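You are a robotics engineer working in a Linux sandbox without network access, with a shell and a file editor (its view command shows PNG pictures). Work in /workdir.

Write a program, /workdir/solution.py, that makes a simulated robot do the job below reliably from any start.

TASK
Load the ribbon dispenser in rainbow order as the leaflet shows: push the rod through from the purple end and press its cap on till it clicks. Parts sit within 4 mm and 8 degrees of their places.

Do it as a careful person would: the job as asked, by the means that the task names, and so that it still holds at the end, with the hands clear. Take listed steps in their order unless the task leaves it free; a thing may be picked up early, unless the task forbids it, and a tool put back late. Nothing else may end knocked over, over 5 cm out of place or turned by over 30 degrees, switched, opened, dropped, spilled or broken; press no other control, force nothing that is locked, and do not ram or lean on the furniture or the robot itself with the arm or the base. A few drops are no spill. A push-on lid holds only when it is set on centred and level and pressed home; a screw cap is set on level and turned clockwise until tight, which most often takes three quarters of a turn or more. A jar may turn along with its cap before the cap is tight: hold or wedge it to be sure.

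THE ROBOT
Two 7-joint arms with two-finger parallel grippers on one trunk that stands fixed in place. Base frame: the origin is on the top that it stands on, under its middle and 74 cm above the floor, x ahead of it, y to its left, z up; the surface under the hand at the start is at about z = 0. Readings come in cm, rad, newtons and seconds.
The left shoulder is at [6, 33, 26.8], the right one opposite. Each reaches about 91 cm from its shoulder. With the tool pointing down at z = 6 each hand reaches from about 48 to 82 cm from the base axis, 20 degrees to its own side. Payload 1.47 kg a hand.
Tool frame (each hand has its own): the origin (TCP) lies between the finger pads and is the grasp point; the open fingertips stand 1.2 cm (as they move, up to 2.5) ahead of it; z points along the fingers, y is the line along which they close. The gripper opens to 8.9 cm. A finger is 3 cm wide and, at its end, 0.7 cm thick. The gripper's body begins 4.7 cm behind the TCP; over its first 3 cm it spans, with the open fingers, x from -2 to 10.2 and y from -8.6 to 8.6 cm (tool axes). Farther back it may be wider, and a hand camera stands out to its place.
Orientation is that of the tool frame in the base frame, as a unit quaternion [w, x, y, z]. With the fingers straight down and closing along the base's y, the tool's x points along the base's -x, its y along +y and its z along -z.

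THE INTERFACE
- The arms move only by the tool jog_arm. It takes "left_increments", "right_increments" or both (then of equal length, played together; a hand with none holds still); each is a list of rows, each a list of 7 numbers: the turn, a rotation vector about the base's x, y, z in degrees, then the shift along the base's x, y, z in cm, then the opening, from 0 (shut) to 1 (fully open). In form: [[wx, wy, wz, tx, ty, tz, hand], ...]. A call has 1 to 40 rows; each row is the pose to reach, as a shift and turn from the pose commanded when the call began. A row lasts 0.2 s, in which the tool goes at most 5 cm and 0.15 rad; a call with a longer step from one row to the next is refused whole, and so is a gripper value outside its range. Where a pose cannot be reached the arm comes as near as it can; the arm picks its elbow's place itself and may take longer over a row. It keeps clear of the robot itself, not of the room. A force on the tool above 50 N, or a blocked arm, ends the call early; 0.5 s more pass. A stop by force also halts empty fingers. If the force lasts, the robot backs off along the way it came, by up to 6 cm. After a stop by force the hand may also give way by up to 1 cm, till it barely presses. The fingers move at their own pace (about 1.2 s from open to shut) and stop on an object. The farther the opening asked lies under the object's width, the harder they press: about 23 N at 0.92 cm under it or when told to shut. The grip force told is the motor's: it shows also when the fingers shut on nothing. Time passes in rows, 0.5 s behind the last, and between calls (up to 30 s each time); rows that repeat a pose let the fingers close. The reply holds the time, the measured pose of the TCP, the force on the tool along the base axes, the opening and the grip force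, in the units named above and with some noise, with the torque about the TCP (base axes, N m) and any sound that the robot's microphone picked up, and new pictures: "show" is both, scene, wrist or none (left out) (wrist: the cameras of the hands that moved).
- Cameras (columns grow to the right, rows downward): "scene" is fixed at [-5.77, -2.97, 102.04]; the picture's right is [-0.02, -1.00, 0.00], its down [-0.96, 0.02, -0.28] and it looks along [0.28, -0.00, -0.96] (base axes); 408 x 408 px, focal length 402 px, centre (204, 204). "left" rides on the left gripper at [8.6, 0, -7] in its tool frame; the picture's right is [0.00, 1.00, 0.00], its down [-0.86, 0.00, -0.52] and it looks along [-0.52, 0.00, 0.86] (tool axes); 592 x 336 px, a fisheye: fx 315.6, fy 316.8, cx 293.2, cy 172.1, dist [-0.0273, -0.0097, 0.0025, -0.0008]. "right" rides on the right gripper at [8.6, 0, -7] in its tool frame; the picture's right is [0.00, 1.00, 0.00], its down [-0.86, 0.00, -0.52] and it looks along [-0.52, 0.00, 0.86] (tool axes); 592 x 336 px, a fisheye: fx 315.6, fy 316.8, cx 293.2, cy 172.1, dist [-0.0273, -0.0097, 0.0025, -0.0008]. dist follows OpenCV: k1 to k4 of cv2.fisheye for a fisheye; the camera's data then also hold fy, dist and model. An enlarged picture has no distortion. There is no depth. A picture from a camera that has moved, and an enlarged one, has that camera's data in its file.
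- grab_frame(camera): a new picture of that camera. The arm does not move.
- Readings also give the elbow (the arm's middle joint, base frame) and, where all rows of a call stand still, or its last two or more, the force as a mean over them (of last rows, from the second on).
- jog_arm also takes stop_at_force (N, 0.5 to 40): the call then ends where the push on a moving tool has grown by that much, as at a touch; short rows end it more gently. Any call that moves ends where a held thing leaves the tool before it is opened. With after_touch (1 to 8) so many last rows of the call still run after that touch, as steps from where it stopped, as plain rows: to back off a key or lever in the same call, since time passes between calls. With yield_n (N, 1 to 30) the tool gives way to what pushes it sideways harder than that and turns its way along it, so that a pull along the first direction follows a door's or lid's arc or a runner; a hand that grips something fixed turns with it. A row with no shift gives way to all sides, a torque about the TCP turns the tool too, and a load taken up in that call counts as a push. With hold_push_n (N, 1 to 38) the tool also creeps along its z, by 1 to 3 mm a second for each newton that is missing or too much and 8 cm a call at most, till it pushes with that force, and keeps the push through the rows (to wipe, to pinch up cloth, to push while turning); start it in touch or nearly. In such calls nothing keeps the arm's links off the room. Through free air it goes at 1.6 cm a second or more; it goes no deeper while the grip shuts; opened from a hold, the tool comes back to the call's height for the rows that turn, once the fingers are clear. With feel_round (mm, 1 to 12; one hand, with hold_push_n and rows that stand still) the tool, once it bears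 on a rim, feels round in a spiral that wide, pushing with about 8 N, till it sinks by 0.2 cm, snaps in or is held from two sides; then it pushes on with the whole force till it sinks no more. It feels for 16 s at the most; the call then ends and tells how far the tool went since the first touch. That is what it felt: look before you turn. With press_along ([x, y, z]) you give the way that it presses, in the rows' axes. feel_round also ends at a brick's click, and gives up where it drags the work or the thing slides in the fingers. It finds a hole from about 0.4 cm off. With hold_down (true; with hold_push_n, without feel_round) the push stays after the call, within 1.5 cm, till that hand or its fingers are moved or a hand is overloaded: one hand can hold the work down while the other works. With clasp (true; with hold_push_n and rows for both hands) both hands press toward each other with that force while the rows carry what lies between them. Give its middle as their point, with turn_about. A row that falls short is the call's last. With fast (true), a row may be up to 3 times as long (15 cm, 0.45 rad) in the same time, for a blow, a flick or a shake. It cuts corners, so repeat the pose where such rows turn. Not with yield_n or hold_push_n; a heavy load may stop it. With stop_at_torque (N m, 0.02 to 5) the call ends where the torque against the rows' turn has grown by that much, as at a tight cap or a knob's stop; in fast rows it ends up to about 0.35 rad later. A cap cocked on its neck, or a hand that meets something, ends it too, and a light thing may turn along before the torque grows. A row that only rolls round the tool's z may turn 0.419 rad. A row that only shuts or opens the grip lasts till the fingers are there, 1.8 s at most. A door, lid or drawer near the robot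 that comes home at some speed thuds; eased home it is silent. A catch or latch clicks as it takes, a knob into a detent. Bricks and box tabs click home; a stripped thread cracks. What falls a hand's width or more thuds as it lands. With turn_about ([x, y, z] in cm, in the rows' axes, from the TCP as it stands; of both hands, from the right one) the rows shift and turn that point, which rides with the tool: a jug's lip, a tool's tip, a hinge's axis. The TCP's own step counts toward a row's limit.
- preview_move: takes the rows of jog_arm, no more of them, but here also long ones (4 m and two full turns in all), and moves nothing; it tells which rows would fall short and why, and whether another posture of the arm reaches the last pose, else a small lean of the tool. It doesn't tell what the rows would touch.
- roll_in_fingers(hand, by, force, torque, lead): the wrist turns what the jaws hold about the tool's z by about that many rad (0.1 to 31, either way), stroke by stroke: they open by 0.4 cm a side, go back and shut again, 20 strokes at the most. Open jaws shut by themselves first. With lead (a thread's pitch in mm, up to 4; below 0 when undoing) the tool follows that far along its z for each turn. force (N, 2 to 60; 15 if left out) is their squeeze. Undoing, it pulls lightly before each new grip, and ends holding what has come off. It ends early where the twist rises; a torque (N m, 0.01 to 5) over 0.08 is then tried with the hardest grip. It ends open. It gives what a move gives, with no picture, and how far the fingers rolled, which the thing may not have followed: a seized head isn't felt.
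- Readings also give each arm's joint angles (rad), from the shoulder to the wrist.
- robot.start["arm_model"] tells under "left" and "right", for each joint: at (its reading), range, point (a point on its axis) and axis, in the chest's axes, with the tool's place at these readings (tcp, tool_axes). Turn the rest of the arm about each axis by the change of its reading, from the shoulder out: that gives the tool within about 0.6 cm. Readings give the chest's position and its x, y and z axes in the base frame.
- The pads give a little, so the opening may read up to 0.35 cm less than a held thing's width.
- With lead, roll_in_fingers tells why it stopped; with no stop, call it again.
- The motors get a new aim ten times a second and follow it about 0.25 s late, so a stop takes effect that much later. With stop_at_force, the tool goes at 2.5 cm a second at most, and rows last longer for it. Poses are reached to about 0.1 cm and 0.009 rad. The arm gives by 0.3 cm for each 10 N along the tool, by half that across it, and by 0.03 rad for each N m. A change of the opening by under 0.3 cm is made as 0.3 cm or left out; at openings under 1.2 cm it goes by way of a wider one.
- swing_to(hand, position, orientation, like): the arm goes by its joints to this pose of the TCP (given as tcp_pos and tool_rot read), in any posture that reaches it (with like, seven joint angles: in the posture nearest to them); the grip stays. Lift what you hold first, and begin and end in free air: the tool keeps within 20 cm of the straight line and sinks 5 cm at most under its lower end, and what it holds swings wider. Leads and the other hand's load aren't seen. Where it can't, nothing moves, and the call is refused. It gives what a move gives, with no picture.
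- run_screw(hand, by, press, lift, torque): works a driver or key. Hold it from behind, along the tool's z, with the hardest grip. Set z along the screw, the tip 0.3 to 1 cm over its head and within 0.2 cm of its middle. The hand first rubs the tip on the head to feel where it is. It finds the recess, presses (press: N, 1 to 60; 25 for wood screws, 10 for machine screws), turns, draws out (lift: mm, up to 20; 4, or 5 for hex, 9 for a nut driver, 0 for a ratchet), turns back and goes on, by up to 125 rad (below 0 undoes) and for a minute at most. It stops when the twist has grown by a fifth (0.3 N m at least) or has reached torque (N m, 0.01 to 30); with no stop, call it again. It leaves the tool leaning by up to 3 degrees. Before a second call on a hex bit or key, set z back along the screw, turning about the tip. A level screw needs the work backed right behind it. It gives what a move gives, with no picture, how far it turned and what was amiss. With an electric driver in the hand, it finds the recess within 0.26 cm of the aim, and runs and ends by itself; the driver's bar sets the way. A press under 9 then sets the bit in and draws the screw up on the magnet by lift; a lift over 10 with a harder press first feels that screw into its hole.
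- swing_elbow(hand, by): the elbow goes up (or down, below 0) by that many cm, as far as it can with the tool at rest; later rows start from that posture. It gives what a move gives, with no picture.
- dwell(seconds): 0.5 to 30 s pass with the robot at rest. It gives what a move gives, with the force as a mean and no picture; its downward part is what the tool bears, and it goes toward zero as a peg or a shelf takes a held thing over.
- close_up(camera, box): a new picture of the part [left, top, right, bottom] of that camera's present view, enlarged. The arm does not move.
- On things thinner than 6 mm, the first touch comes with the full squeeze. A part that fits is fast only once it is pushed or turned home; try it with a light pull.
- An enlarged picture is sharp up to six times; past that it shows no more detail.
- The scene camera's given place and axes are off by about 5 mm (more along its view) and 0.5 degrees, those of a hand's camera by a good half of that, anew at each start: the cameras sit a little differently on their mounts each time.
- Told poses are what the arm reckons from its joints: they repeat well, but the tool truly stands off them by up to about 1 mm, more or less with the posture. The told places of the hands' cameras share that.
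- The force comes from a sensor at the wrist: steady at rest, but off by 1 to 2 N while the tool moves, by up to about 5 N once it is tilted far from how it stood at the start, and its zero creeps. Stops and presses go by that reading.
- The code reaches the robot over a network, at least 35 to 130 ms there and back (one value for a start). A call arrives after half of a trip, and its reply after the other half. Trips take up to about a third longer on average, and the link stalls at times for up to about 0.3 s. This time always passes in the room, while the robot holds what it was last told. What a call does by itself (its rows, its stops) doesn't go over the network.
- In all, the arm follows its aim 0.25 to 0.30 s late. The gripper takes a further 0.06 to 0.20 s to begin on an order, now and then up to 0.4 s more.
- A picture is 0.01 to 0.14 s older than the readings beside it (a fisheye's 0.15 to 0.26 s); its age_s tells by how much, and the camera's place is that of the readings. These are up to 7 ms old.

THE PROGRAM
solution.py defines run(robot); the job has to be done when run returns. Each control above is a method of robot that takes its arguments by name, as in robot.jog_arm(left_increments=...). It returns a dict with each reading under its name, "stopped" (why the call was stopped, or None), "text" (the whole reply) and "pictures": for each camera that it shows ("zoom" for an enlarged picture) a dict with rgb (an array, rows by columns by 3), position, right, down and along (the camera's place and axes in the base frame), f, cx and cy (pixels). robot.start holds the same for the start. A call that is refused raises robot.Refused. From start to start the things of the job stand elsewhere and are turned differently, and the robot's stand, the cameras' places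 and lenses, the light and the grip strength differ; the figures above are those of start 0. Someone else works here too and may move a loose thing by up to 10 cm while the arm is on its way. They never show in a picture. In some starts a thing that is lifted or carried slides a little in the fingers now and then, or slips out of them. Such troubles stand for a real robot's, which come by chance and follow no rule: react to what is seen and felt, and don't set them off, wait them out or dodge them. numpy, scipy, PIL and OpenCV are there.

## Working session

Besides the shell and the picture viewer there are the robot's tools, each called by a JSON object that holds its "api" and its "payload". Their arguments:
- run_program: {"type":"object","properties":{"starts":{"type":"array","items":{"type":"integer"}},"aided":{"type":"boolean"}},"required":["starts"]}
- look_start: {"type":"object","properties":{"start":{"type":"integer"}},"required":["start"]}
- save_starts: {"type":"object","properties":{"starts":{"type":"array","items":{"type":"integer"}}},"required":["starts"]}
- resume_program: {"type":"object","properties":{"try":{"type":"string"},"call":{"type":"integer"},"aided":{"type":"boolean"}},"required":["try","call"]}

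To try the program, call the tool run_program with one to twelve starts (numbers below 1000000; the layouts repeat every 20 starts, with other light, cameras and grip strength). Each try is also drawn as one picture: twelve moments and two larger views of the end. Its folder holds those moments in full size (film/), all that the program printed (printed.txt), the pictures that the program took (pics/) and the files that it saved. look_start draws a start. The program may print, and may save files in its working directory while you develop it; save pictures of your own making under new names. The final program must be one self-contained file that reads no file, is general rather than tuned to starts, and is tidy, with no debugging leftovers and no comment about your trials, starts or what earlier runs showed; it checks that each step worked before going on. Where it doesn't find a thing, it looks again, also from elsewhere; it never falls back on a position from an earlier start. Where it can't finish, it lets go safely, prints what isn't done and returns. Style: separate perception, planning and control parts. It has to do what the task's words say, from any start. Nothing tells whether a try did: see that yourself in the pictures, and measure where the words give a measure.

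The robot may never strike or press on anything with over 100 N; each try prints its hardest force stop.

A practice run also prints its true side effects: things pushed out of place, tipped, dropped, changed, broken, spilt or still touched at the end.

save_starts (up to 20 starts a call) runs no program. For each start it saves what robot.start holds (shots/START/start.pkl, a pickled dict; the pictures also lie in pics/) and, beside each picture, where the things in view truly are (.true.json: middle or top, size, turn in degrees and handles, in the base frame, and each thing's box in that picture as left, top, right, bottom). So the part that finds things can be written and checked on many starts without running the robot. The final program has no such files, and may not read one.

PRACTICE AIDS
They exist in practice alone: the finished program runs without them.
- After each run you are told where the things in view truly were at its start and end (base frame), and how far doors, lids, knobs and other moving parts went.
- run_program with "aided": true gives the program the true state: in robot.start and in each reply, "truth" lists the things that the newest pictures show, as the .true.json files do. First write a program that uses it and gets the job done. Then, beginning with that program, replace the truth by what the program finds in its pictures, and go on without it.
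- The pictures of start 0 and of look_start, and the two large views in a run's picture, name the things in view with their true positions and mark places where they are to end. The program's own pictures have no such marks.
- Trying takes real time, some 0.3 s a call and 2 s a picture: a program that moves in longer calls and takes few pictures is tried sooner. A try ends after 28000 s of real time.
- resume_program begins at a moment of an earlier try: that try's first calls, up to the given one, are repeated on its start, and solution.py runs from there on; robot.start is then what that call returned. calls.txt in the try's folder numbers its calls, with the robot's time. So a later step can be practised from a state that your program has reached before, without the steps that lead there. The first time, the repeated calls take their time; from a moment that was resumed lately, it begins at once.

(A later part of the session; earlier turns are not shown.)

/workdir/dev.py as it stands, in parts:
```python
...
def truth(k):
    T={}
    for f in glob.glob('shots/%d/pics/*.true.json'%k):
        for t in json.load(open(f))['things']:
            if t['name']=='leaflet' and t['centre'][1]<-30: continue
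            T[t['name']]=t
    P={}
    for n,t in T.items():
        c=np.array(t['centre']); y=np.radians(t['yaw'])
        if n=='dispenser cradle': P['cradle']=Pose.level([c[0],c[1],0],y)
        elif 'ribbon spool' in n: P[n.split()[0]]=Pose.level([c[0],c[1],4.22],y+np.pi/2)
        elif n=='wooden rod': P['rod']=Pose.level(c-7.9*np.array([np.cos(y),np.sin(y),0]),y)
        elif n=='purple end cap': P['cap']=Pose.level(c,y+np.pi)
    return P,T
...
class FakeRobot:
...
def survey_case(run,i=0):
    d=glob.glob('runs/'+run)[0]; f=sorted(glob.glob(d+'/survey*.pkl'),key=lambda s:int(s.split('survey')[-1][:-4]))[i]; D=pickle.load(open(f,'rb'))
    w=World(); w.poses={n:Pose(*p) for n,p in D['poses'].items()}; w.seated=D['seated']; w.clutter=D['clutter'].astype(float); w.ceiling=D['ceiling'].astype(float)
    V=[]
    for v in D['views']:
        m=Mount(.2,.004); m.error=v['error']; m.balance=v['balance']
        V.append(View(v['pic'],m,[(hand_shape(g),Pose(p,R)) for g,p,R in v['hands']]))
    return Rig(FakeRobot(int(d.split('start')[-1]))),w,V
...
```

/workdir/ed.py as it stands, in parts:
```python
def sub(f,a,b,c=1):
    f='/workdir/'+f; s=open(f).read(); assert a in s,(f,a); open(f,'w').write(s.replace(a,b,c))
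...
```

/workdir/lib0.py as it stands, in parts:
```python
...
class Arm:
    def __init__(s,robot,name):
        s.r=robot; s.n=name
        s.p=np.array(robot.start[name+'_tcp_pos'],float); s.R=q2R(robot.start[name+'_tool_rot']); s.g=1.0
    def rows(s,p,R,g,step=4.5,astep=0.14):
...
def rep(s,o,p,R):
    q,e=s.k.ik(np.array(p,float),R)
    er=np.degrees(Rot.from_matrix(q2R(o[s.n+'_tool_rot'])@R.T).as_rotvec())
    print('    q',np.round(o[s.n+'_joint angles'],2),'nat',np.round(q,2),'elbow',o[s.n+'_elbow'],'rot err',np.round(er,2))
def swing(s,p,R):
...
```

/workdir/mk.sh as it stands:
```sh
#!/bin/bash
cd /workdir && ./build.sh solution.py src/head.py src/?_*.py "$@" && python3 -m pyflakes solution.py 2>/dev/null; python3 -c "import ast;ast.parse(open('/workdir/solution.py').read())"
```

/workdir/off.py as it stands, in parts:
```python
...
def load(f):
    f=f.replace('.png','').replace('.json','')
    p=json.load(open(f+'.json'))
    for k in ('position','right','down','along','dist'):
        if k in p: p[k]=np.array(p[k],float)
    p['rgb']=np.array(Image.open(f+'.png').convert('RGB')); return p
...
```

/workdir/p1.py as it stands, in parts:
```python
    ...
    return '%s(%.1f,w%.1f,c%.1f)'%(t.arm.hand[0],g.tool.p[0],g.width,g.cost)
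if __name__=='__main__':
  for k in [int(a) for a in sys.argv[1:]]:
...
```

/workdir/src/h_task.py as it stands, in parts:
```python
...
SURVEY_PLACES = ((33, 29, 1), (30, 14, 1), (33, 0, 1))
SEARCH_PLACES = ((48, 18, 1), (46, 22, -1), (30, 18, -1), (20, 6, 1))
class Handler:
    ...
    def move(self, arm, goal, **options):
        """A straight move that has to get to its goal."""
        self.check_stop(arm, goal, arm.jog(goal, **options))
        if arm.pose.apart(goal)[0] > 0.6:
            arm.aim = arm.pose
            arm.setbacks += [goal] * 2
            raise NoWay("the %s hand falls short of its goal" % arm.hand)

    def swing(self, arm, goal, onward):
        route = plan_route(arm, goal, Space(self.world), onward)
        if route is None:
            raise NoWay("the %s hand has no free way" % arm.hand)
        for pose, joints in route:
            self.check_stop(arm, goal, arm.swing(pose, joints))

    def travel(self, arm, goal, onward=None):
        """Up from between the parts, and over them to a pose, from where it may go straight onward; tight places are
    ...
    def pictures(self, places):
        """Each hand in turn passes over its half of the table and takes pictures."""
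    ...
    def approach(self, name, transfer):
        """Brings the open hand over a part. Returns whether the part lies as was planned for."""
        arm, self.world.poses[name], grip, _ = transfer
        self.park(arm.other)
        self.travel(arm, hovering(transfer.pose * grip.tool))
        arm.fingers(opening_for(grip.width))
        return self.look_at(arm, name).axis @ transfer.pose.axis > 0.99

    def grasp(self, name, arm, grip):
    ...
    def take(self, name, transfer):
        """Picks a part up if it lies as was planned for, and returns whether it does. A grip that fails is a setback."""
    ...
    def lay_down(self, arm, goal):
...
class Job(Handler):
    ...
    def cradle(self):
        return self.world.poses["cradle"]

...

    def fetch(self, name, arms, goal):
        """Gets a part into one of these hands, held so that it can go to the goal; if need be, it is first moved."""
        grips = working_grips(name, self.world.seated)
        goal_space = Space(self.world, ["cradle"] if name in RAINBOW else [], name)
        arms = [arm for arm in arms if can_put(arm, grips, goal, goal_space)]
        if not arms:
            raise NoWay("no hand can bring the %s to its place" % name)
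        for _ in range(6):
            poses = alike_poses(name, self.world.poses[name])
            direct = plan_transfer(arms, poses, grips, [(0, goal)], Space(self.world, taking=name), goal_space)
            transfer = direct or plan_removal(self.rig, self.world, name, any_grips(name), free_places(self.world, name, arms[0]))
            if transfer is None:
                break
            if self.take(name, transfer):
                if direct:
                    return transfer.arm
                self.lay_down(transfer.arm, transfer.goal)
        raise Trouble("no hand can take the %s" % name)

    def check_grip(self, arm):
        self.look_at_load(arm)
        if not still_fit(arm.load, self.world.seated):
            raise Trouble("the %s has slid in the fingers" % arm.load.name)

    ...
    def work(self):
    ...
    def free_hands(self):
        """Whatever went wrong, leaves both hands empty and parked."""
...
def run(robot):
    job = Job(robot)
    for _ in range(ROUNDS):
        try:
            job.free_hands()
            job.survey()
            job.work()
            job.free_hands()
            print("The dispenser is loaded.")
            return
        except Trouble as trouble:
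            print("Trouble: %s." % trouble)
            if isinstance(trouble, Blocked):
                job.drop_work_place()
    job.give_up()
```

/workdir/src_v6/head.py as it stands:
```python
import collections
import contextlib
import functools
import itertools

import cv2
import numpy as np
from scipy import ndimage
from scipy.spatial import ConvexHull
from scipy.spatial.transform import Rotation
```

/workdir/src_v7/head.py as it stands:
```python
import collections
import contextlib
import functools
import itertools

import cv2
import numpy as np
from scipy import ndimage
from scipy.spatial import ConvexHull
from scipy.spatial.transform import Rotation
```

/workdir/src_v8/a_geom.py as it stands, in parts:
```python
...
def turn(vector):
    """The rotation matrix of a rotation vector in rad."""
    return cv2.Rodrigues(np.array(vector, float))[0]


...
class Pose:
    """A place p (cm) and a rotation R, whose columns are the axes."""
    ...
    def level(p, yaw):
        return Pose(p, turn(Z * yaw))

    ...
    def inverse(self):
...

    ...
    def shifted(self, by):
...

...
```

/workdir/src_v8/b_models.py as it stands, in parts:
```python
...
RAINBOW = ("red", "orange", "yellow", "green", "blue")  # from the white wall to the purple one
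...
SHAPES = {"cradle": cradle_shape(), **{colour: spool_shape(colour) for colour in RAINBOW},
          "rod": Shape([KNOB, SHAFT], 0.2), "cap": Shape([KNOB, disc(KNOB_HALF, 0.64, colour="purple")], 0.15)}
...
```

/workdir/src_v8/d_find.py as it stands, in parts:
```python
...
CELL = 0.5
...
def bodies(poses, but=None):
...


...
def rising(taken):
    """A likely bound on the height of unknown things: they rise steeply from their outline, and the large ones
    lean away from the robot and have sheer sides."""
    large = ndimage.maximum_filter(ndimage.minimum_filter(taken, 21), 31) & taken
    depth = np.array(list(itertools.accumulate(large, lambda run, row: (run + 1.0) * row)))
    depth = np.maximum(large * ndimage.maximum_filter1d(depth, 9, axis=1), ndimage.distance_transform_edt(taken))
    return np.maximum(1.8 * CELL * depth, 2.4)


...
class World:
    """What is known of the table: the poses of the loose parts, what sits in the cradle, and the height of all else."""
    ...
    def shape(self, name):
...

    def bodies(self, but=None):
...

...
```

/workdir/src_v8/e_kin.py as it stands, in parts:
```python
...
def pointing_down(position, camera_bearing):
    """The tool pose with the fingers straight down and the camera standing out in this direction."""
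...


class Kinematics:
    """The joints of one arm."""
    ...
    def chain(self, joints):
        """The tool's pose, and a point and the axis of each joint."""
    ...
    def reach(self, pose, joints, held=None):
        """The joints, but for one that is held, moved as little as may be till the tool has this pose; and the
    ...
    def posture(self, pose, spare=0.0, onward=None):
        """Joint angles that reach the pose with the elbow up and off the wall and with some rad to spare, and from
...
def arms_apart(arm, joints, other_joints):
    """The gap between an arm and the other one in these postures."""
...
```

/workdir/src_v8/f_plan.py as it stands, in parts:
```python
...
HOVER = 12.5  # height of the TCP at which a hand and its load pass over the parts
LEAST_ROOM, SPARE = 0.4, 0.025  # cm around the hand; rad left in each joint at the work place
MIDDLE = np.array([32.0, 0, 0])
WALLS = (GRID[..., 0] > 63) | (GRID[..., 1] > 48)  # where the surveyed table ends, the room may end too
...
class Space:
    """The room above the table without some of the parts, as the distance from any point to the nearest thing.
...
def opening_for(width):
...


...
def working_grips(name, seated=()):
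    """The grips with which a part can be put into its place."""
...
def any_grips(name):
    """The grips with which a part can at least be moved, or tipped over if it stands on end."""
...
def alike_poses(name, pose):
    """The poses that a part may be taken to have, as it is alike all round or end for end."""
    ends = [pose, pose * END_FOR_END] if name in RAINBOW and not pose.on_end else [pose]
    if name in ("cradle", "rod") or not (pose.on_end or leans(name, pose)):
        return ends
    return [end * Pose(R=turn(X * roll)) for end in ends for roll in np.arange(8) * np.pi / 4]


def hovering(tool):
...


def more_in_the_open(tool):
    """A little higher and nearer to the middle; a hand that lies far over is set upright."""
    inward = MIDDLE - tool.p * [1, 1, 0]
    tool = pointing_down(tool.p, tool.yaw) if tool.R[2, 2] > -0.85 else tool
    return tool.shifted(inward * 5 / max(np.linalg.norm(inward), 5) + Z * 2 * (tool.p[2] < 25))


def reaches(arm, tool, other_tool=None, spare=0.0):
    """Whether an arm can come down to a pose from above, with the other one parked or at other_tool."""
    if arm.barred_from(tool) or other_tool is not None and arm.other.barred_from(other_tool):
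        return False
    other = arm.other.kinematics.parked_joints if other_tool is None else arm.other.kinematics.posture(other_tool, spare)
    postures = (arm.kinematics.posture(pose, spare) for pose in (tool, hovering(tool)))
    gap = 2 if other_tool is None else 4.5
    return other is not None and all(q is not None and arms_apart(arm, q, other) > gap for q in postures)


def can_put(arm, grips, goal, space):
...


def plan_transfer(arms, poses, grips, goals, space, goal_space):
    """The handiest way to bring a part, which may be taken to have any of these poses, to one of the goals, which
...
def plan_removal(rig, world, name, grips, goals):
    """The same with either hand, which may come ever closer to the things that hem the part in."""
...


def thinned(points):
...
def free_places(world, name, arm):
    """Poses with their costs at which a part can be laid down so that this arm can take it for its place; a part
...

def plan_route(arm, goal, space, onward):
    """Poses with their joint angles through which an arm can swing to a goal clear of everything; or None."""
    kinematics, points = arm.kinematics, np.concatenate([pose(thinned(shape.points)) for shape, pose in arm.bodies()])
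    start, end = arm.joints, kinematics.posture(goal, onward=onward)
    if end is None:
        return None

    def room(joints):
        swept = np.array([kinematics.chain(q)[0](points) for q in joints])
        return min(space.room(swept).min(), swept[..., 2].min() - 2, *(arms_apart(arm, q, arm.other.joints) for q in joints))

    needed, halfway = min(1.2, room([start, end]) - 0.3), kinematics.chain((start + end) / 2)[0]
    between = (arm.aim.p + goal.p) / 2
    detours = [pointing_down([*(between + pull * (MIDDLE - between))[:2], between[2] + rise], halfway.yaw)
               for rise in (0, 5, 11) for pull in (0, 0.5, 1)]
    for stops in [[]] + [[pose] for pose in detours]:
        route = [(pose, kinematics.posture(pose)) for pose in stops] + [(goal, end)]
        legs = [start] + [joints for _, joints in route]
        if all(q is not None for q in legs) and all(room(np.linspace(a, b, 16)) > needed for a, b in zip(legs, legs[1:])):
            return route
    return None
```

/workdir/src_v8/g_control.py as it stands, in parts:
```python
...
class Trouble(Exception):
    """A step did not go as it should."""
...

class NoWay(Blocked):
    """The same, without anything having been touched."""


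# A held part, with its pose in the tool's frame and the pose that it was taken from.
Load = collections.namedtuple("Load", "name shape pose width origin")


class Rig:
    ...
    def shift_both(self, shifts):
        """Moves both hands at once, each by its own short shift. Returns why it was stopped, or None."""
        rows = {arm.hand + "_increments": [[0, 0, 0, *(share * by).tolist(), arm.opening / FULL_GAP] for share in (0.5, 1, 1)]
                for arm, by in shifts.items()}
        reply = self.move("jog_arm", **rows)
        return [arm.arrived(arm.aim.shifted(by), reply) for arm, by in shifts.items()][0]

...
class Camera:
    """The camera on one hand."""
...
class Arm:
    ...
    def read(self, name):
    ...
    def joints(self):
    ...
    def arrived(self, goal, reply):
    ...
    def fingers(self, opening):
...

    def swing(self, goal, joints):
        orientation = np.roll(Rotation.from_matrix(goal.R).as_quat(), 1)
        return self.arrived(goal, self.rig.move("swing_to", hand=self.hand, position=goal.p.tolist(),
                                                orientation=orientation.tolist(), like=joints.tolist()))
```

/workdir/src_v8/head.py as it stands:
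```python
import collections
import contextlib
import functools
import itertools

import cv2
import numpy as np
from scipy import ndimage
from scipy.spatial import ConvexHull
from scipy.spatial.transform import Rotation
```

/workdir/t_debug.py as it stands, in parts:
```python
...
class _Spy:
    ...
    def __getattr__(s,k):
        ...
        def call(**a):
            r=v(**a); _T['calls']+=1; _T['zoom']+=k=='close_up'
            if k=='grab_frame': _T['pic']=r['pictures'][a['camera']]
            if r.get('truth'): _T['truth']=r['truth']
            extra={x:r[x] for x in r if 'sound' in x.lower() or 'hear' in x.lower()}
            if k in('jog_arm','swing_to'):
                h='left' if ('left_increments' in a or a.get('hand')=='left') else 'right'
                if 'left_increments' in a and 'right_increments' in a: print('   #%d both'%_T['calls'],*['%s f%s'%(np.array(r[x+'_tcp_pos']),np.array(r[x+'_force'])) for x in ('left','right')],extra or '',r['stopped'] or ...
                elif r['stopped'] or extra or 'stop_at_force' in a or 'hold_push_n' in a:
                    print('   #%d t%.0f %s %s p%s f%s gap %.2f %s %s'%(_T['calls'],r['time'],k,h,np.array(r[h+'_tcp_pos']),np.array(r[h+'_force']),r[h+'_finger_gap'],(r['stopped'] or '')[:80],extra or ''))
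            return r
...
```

```bash
cd /workdir; python3 - <<'E'
from ed import *
# planning poses never lie below the table
sub('src/f_plan.py','''    """The poses that a part may be taken to have, as it is alike all round or end for end."""
''','''    """The poses that a part may be taken to have, as it is alike all round or end for end."""
    pose = pose.shifted(Z * max(0, -pose(SHAPES[name].corners)[:, 2].min()))
''')
between('src/f_plan.py','def more_in_the_open','def reaches','''def more_in_the_open(tool):
    """A little higher and nearer to the middle."""
    inward = MIDDLE - tool.p * [1, 1, 0]
    return tool.shifted(inward * 5 / max(np.linalg.norm(inward), 5) + Z * 2 * (tool.p[2] < 25))


''')
between('src/f_plan.py','def plan_route',None,'''def plan_route(arm, goal, space, onward):
    """Poses with their joint angles through which an arm can swing to a goal clear of everything; or None. The way
    may be tight only close to an end that is tight itself."""
    kinematics, points = arm.kinematics, np.concatenate([pose(thinned(shape.points)) for shape, pose in arm.bodies()])
    start, end = arm.joints, kinematics.posture(goal, onward=onward)
    if end is None:
        return None

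    def sweep(postures):
        swept = np.array([kinematics.chain(joints)[0](points) for joints in postures])
        gaps = [arms_apart(arm, joints, arm.other.joints) for joints in postures]
        return swept, np.min([space.room(swept), swept[..., 2].min(axis=1) - 2, gaps], axis=0)

    def is_free(one, other):
        swept, room = sweep(np.linspace(one, other, 6 + int(np.abs(other - one).max() / 0.12)))
        from_ends = np.linalg.norm(swept[:, None] - ends, axis=3).mean(axis=2)
        return np.all(room > np.min(room_at_ends - 0.3 + 0.1 * from_ends, axis=1, initial=ROUTE_ROOM))

    ends, room_at_ends = sweep([start, end])
    between, heading = (arm.aim.p + goal.p) / 2, kinematics.chain((start + end) / 2)[0].yaw
    detours = [pointing_down([*(between + pull * (MIDDLE - between))[:2], between[2] + rise], heading)
               for rise in (0, 5, 11) for pull in (0, 0.5, 1)]
    for stops in [[]] + [[pose] for pose in detours]:
        route = [(pose, kinematics.posture(pose)) for pose in stops] + [(goal, end)]
        legs = [start] + [joints for _, joints in route]
        if all(joints is not None for joints in legs) and all(map(is_free, legs, legs[1:])):
            return route
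    return None
''')
sub('src/f_plan.py','''LEAST_ROOM, SPARE = 0.4, 0.025  # cm around the hand; rad left in each joint at the work place
''','''LEAST_ROOM, ROUTE_ROOM = 0.4, 1.2  # cm around the hand, at a part and on its way
SPARE = 0.025  # rad left in each joint at the work place
''')
sub('src/d_find.py','    return np.maximum(1.8 * CELL * depth, 2.4)','    return np.clip(1.8 * CELL * depth, 2.4, 27.5)')
between('src/g_control.py','    def swing(self, goal, joints):',None,'''    def swing(self, goal, joints, splits=3):
        """Turns the joints evenly till they give this pose; a wide arc, or one that is refused, goes in two halves."""
        halfway_joints = (self.joints + joints) / 2
        halfway = self.kinematics.chain(halfway_joints)[0]
        if not splits or np.linalg.norm(halfway.p - (self.aim.p + goal.p) / 2) < 12:
            with contextlib.suppress(NoWay if splits else ()):
                orientation = np.roll(Rotation.from_matrix(goal.R).as_quat(), 1)
                return self.arrived(goal, self.rig.move("swing_to", hand=self.hand, position=goal.p.tolist(),
                                                        orientation=orientation.tolist(), like=joints.tolist()))
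        return self.swing(halfway, halfway_joints, splits - 1) or self.swing(goal, joints, splits - 1)
''')
sub('src/h_task.py','''        self.travel(arm, hovering(transfer.pose * grip.tool))
        arm.fingers(opening_for(grip.width))
''','''        arm.fingers(opening_for(grip.width))
        self.travel(arm, hovering(transfer.pose * grip.tool))
''')
between('src/h_task.py','    def fetch(self','    def check_grip','''    def pick_up(self, name, arms, grips, goal, goal_space):
        """Takes a part so that it can go to the goal, and returns the hand; or else only makes that easier."""
        poses = alike_poses(name, self.world.poses[name])
        direct = plan_transfer(arms, poses, grips, [(0, goal)], Space(self.world, taking=name), goal_space)
        transfer = direct or plan_removal(self.rig, self.world, name, any_grips(name), free_places(self.world, name, arms[0]))
        if transfer is None:
            beside_cradle = np.linalg.norm(poses[0].p - self.cradle.p) < 13
            raise (BadPlace if beside_cradle else Trouble)("no hand can take the %s" % name)
        if self.take(name, transfer) and not direct:
            self.lay_down(transfer.arm, transfer.goal)
        return transfer.arm if transfer.arm.load else None

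    def fetch(self, name, arms, goal):
        """Gets a part into one of these hands, held so that it can go to the goal; if need be, it is first moved."""
        grips = working_grips(name, self.world.seated)
        goal_space = Space(self.world, ["cradle"] if name in RAINBOW else [], name)
        arms = [arm for arm in arms if can_put(arm, grips, goal, goal_space)]
        if not arms:
            raise BadPlace("no hand can bring the %s to its place" % name)
        for _ in range(6):
            try:
                arm = self.pick_up(name, arms, grips, goal, goal_space)
            except Blocked as trouble:  # away from the cradle, whose place is not to blame
                raise Trouble(trouble) from trouble
            if arm:
                return arm
        raise Trouble("the %s does not come to lie well" % name)

''')
sub('src/h_task.py','''            if isinstance(trouble, Blocked):''','''            if isinstance(trouble, (Blocked, BadPlace)):''')
sub('src/g_control.py','''class NoWay(Blocked):
    """The same, without anything having been touched."""
''','''class NoWay(Blocked):
    """The same, without anything having been touched."""


class BadPlace(Trouble):
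    """The cradle has to stand elsewhere."""
''')
E
./mk.sh t_debug.py
for k in $(seq 0 19); do for d in $(ls -dr runs/0[23]*_start*); do n=${d##*start}; if [ $((n%20)) = $k ] && [ -f $d/survey032.pkl ]; then echo -n "$d "; break; fi; done; done
```

```text
runs/038_start100 runs/038_start101 runs/038_start102 runs/038_start103 runs/038_start104 runs/038_start105 runs/038_start106 runs/038_start107 runs/038_start108 runs/038_start109 runs/026_start10 runs/036_start71 runs/027_start12 runs/026_start13 runs/034_start35 runs/028_start36 runs/027_start17 runs/028_start38 runs/027_start19 
```

```bash
cd /workdir; python3 - <<'E'
from ed import *
between('src/g_control.py','        if not splits or np.linalg.norm(halfway.p','        return self.swing(halfway','''        orientation = np.roll(Rotation.from_matrix(goal.R).as_quat(), 1).tolist()
        if not splits or np.linalg.norm(halfway.p - (self.aim.p + goal.p) / 2) < 12:
            try:
                return self.arrived(goal, self.rig.move("swing_to", hand=self.hand, position=goal.p.tolist(),
                                                        orientation=orientation, like=joints.tolist()))
            except NoWay:
                if not splits:
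                    raise
''')
E
ls -d runs/*_start14 runs/*_start34 runs/*start54 2>/dev/null; ls runs/026_start14/ | grep survey; cat > dry.py <<'E'
"""Runs the whole job on an ideal robot, from a saved survey; tells the troubles, detours and the true clearance from the leaflets."""
exec(open('dev.py').read())
import os
def first_survey(k):
    for d in sorted(glob.glob('runs/0[2-9]*_start*'),reverse=True):
        if int(d.split('start')[-1])%20==k and os.path.exists(d+'/survey032.pkl') : return d
def leaflets(k):
    out={}
    for f in glob.glob('shots/%d/pics/*.true.json'%k):
        for t in json.load(open(f))['things']:
            if t['name']=='leaflet': out[t['centre'][1]<-30]=Pose.level([*t['centre'][:2],0],np.radians(t['yaw']+90))
    return list(out.values())
class Ideal:
    class Refused(Exception): pass
    def __init__(s,k):
        s.start=FakeRobot(k).start; s.r=dict(s.start); s.K={h:Kinematics(s.start,h) for h in ('left','right')}; s.job=None; s.leaf=leaflets(k); s.least=(99,''); s.n=0; s.width=None
    def put(s,h,P,q):
        s.r[h+'_tcp_pos']=P.p; s.r[h+'_tool_rot']=np.roll(Rotation.from_matrix(P.R).as_quat(),1); s.r[h+'_joint angles']=q
        arm=getattr(s.job.rig,h); pts=np.concatenate([p(sh.points) for sh,p in arm.bodies()])
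        for leaf in s.leaf:
            L=leaf.inverse(P(pts)); d=np.maximum.reduce([np.abs(L[:,1])-21,(L[:,2]-(L[:,0]+9.65)*1.73)/2,L[:,2]-26.5,L[:,0]-9.65]).min()
            if d<s.least[0]: s.least=(d,'%s %s %s'%(s.stage,h,P))
    def swing_to(s,hand,position,orientation,like):
        s.n+=1; K=s.K[hand]
        for q in np.linspace(np.array(s.r[hand+'_joint angles']),like,25): s.put(hand,K.chain(q)[0],q)
        s.put(hand,Pose(position,Rotation.from_quat(np.roll(orientation,-1)).as_matrix()),np.array(like))
        return dict(s.r,stopped=None)
    def jog_arm(s,**a):
        s.n+=1
        for h in ('left','right'):
            if h+'_increments' in a:
                arm=getattr(s.job.rig,h); P0=arm.pose; q=arm.joints
                for row in a[h+'_increments']:
                    P=Pose(P0.p+row[3:6],turn(np.radians(row[:3]))@P0.R); q2=s.K[h].reach(P,q)[0]; q=q if q2 is None else q2; s.put(h,P,q)
                gap=row[6]*8.9; w=arm.load.width if arm.load else s.width if s.width and s.width[0]==h else None
                s.r[h+'_finger_gap']=max(gap,w if arm.load else w[1]) if w else gap
        return dict(s.r,stopped=None,heard='snap' if len([k for k in a if 'incr' in k])==2 else None)
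LOG=[]
class Dry(Job):
    def survey(s):
        s.rig.robot.stage='survey'; s.pictures(SURVEY_PLACES); s.world=s.first; s.pictures(SURVEY_PLACES)
        if SEARCH: s.pictures(SEARCH_PLACES)
    def snap(s,*a): return None
    def look_at(s,arm,name,*a): return s.world.poses[name]
    def look_at_load(s,*a): return 1
    def grasp(s,name,arm,grip):
        s.rig.robot.stage=name; s.rig.robot.width=(arm.hand,grip.width); super().grasp(name,arm,grip); s.rig.robot.width=None
        LOG.append(name[:3]+arm.hand[0].upper()+('' if (s.rig.robot.r and arm.pose.R[2,2]<-0.99) else '/%.0f'%np.degrees(np.arccos(-arm.pose.R[2,2]))))
Camera.picture=lambda s:None; Camera.calibrate=lambda s:None
in_rainbow_order=lambda *a:True
_r=plan_route
def plan_route(arm,goal,*a):
    r=_r(arm,goal,*a)
    if r is None: LOG.append('[NOROUTE %s %s -> %s]'%(arm.hand,arm.aim,goal))
    elif len(r)>1: LOG.append('+')
    return r
SEARCH=bool(os.environ.get('SEARCH'))
def dry(k,change=None):
    global LOG; LOG=[]; t=time.time()
    d=first_survey(k); rig,w,V=survey_case(d[5:],0)
    if os.environ.get('RESURVEY'): w=World(); w.survey(V)
    w.clutter=np.minimum(w.clutter,27.5)
    if change: change(w)
    robot=Ideal(k); robot.stage='start'; job=robot.job=Dry(robot); job.first=w
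    try: job.free_hands(); job.survey(); job.work(); job.free_hands(); res='ok'
    except Trouble as e: res='TROUBLE %s'%e
    print(k,res,'%.0fs calls %d'%(time.time()-t,robot.n),' '.join(LOG),'| cradle',w.poses['cradle'],'| leaflet %.1f %s'%robot.least,flush=True)
if __name__=='__main__':
    for k in sys.argv[1:]: dry(int(k))
E
cat > dall.sh <<'E'
(OMP_NUM_THREADS=1 python3 dry.py 0 2 4 6 8 10 12 14 16 18 > v/a.txt 2>&1 &  OMP_NUM_THREADS=1 python3 dry.py 1 3 5 7 9 11 13 15 17 19 > v/b.txt 2>&1; wait); cat v/a.txt v/b.txt | cut -c1-420
E
python3 dry.py 9
```

```text
runs/007_start14
runs/027_start14
9 ok 45s calls 231 craR redL bluL oraL greL yelL rodL capL/25 capR | cradle [30.00 -12.00 0.00] heading 75.0 slope 0.0 | leaflet 3.3 rod left [36.87 13.65 5.98] heading 75.0 slope 0.0ls: cannot access 'runs/026_start14/': No such file or directory
```

```bash
cd /workdir; ls runs/027_start14 | grep survey; sed -i "s#if int(d.split('start')\[-1\])%20==k and os.path.exists(d+'/survey032.pkl') : return d#if int(d.split('start')[-1])%20==k and glob.glob(d+'/survey03?.pkl'): return d#" dry.py; grep -n "survey03" dry.py; RESURVEY=1 timeout 570 bash dall.sh
```

```text
survey036.pkl
6:        if int(d.split('start')[-1])%20==k and glob.glob(d+'/survey03?.pkl'): return d
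```

```bash
cd /workdir; sleep 120; cat v/a.txt v/b.txt | cut -c1-420; pgrep -af dry.py
```

```text
0 ok 70s calls 216 craR redR bluR oraR greR yelR rodL capR | cradle [42.00 6.00 0.00] heading 105.0 slope 0.0 | leaflet 5.1 yellow right [43.69 -25.78 5.50] heading 120.9 slope -0.3
2 ok 75s calls 215 [NOROUTE left [37.75 46.15 33.69] heading 180.0 slope 0.0 -> [44.00 34.00 32.00] heading 90.0 slope 0.0] redL bluL oraL greL yelL rodR rodR capL | cradle [34.20 16.50 0.05] heading -93.7 slope -0.0 | leaflet 4.3 orange left [45.95 26.70 5.50] heading 87.9 slope -0.7
4 ok 93s calls 218 craL redL bluR oraL greR yelR rodR capL | cradle [42.00 22.00 0.00] heading -75.0 slope 0.0 | leaflet 2.3 rod right [48.87 -3.65 5.98] heading -75.0 slope 0.0
6 ok 90s calls 248 craL redL bluL oraL greL yelR rodR rodL capL/10 capR | cradle [30.00 -22.00 0.00] heading 90.0 slope 0.0 | leaflet 3.7 green right [46.61 -16.09 20.90] heading 12.0 slope 0.1
8 ok 53s calls 201 redR bluR oraL greL yelR rodR capL | cradle [33.27 7.14 -0.11] heading -89.5 slope -0.1 | leaflet 3.5 yellow right [45.26 -11.07 5.48] heading -88.0 slope 0.9
10 ok 89s calls 235 craL redR bluR oraL greR yelR rodR capR capL | cradle [34.00 20.00 0.00] heading -135.0 slope 0.0 | leaflet 5.5 cap left [42.63 28.63 5.98] heading 45.0 slope 0.0
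1 ok 236s calls 253 craR redL bluL oraL greL yelL + rodR + rodL + + capR capR + | cradle [32.00 -20.00 0.00] heading 135.0 slope 0.0 | leaflet 1.9 rod right [29.86 -1.92 12.48] heading 1.7 slope -6.4
3 ok 78s calls 219 craR redL bluL oraL greL + yelR rodL capR | cradle [38.00 -20.00 0.00] heading 75.0 slope 0.0 | leaflet 4.7 rod left [44.87 5.65 5.98] heading 75.0 slope 0.0
5 ok 84s calls 231 craL redL bluL oraL greL yelR rodR rodL capR | cradle [34.00 -8.00 0.00] heading 90.0 slope 0.0 | leaflet 3.4 yellow right [47.10 -3.71 5.55] heading 92.4 slope -1.0
7 ok 89s calls 215 craR redL bluL oraL greL yelL rodL + capR | cradle [30.00 -22.00 0.00] heading 90.0 slope 0.0 | leaflet 5.1 orange left [44.15 23.51 5.35] heading 76.2 slope -0.4
```

```bash
cd /workdir; (RESURVEY=1 OMP_NUM_THREADS=1 python3 dry.py 12 14 16 18 19 > v/a.txt 2>&1 &  RESURVEY=1 OMP_NUM_THREADS=1 python3 dry.py 9 11 13 15 17 > v/b.txt 2>&1; wait); cat v/a.txt v/b.txt | cut -c1-420
```

```text
Still running in the background as job /tmp/bash_jobs.1000/c5a9270d3399 (pid 9756).
```

```bash
cd /workdir; cat v/a.txt v/b.txt | cut -c1-420
```

```text
12 ok 113s calls 235 craL redL bluR oraL greR yelR rodR capR/15 capL | cradle [42.00 22.00 0.00] heading -90.0 slope 0.0 | leaflet 2.4 blue right [49.55 5.76 18.44] heading -90.0 slope -0.0
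14 ok 106s calls 220 craR redR bluR oraL greL yelR rodL + capR | cradle [30.00 -26.00 0.00] heading 90.0 slope 0.0 | leaflet 4.6 orange left [40.39 10.64 5.38] heading 91.7 slope -0.4
16 ok 106s calls 233 craR redL bluL oraL greL yelR rodR capR capL | cradle [26.00 10.00 0.00] heading -90.0 slope 0.0 | leaflet 3.9 yellow right [44.31 -3.32 5.43] heading -74.1 slope 0.9
18 ok 129s calls 244 craL redR bluR oraR greR yelR rodR/9 rodR capL capL | cradle [30.00 22.00 0.00] heading -90.0 slope 0.0 | leaflet 5.0 cradle left [41.45 15.10 4.39] heading -172.2 slope 0.0
19 ok 88s calls 225 craL/15 + redR bluR oraL greR yelR rodL capR | cradle [30.00 -26.00 0.00] heading 90.0 slope 0.0 | leaflet 5.0 yellow right [44.42 -16.90 5.49] heading 103.8 slope 0.7
9 ok 99s calls 231 craR redL bluL oraL greL yelL rodL capL/25 capR | cradle [30.00 -12.00 0.00] heading 75.0 slope 0.0 | leaflet 3.3 rod left [36.87 13.65 5.98] heading 75.0 slope 0.0
11 ok 99s calls 219 craR redR bluL oraL greL yelR rodL + capR | cradle [30.00 -18.00 0.00] heading 90.0 slope 0.0 | leaflet 4.2 orange left [45.89 13.63 5.29] heading 87.3 slope 0.5
13 ok 278s calls 219 craR redL bluL oraL greL yelR rodL + capR | cradle [32.00 -20.00 0.00] heading 135.0 slope 0.0 | leaflet 3.0 rod right [40.83 -19.96 13.20] heading -24.0 slope 0.1
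15 ok 214s calls 239 craR + bluL/28 + bluL/55 + bluR oraL greL yelR rodL + capR + | cradle [32.00 -21.00 0.00] heading 135.0 slope 0.0 | leaflet 3.1 cap right [40.63 -29.63 5.98] heading -45.0 slope 0.0
17 ok 68s calls 216 craL redL bluL oraL greL yelR rodL capR | cradle [32.00 -8.00 0.00] heading 90.0 slope 0.0 | leaflet 4.9 yellow right [44.60 -3.08 5.72] heading 97.4 slope 0.5
```

```bash
cd /workdir; ./mk.sh t_debug.py; cp -r src src_v9
```

```text
(no output)
```

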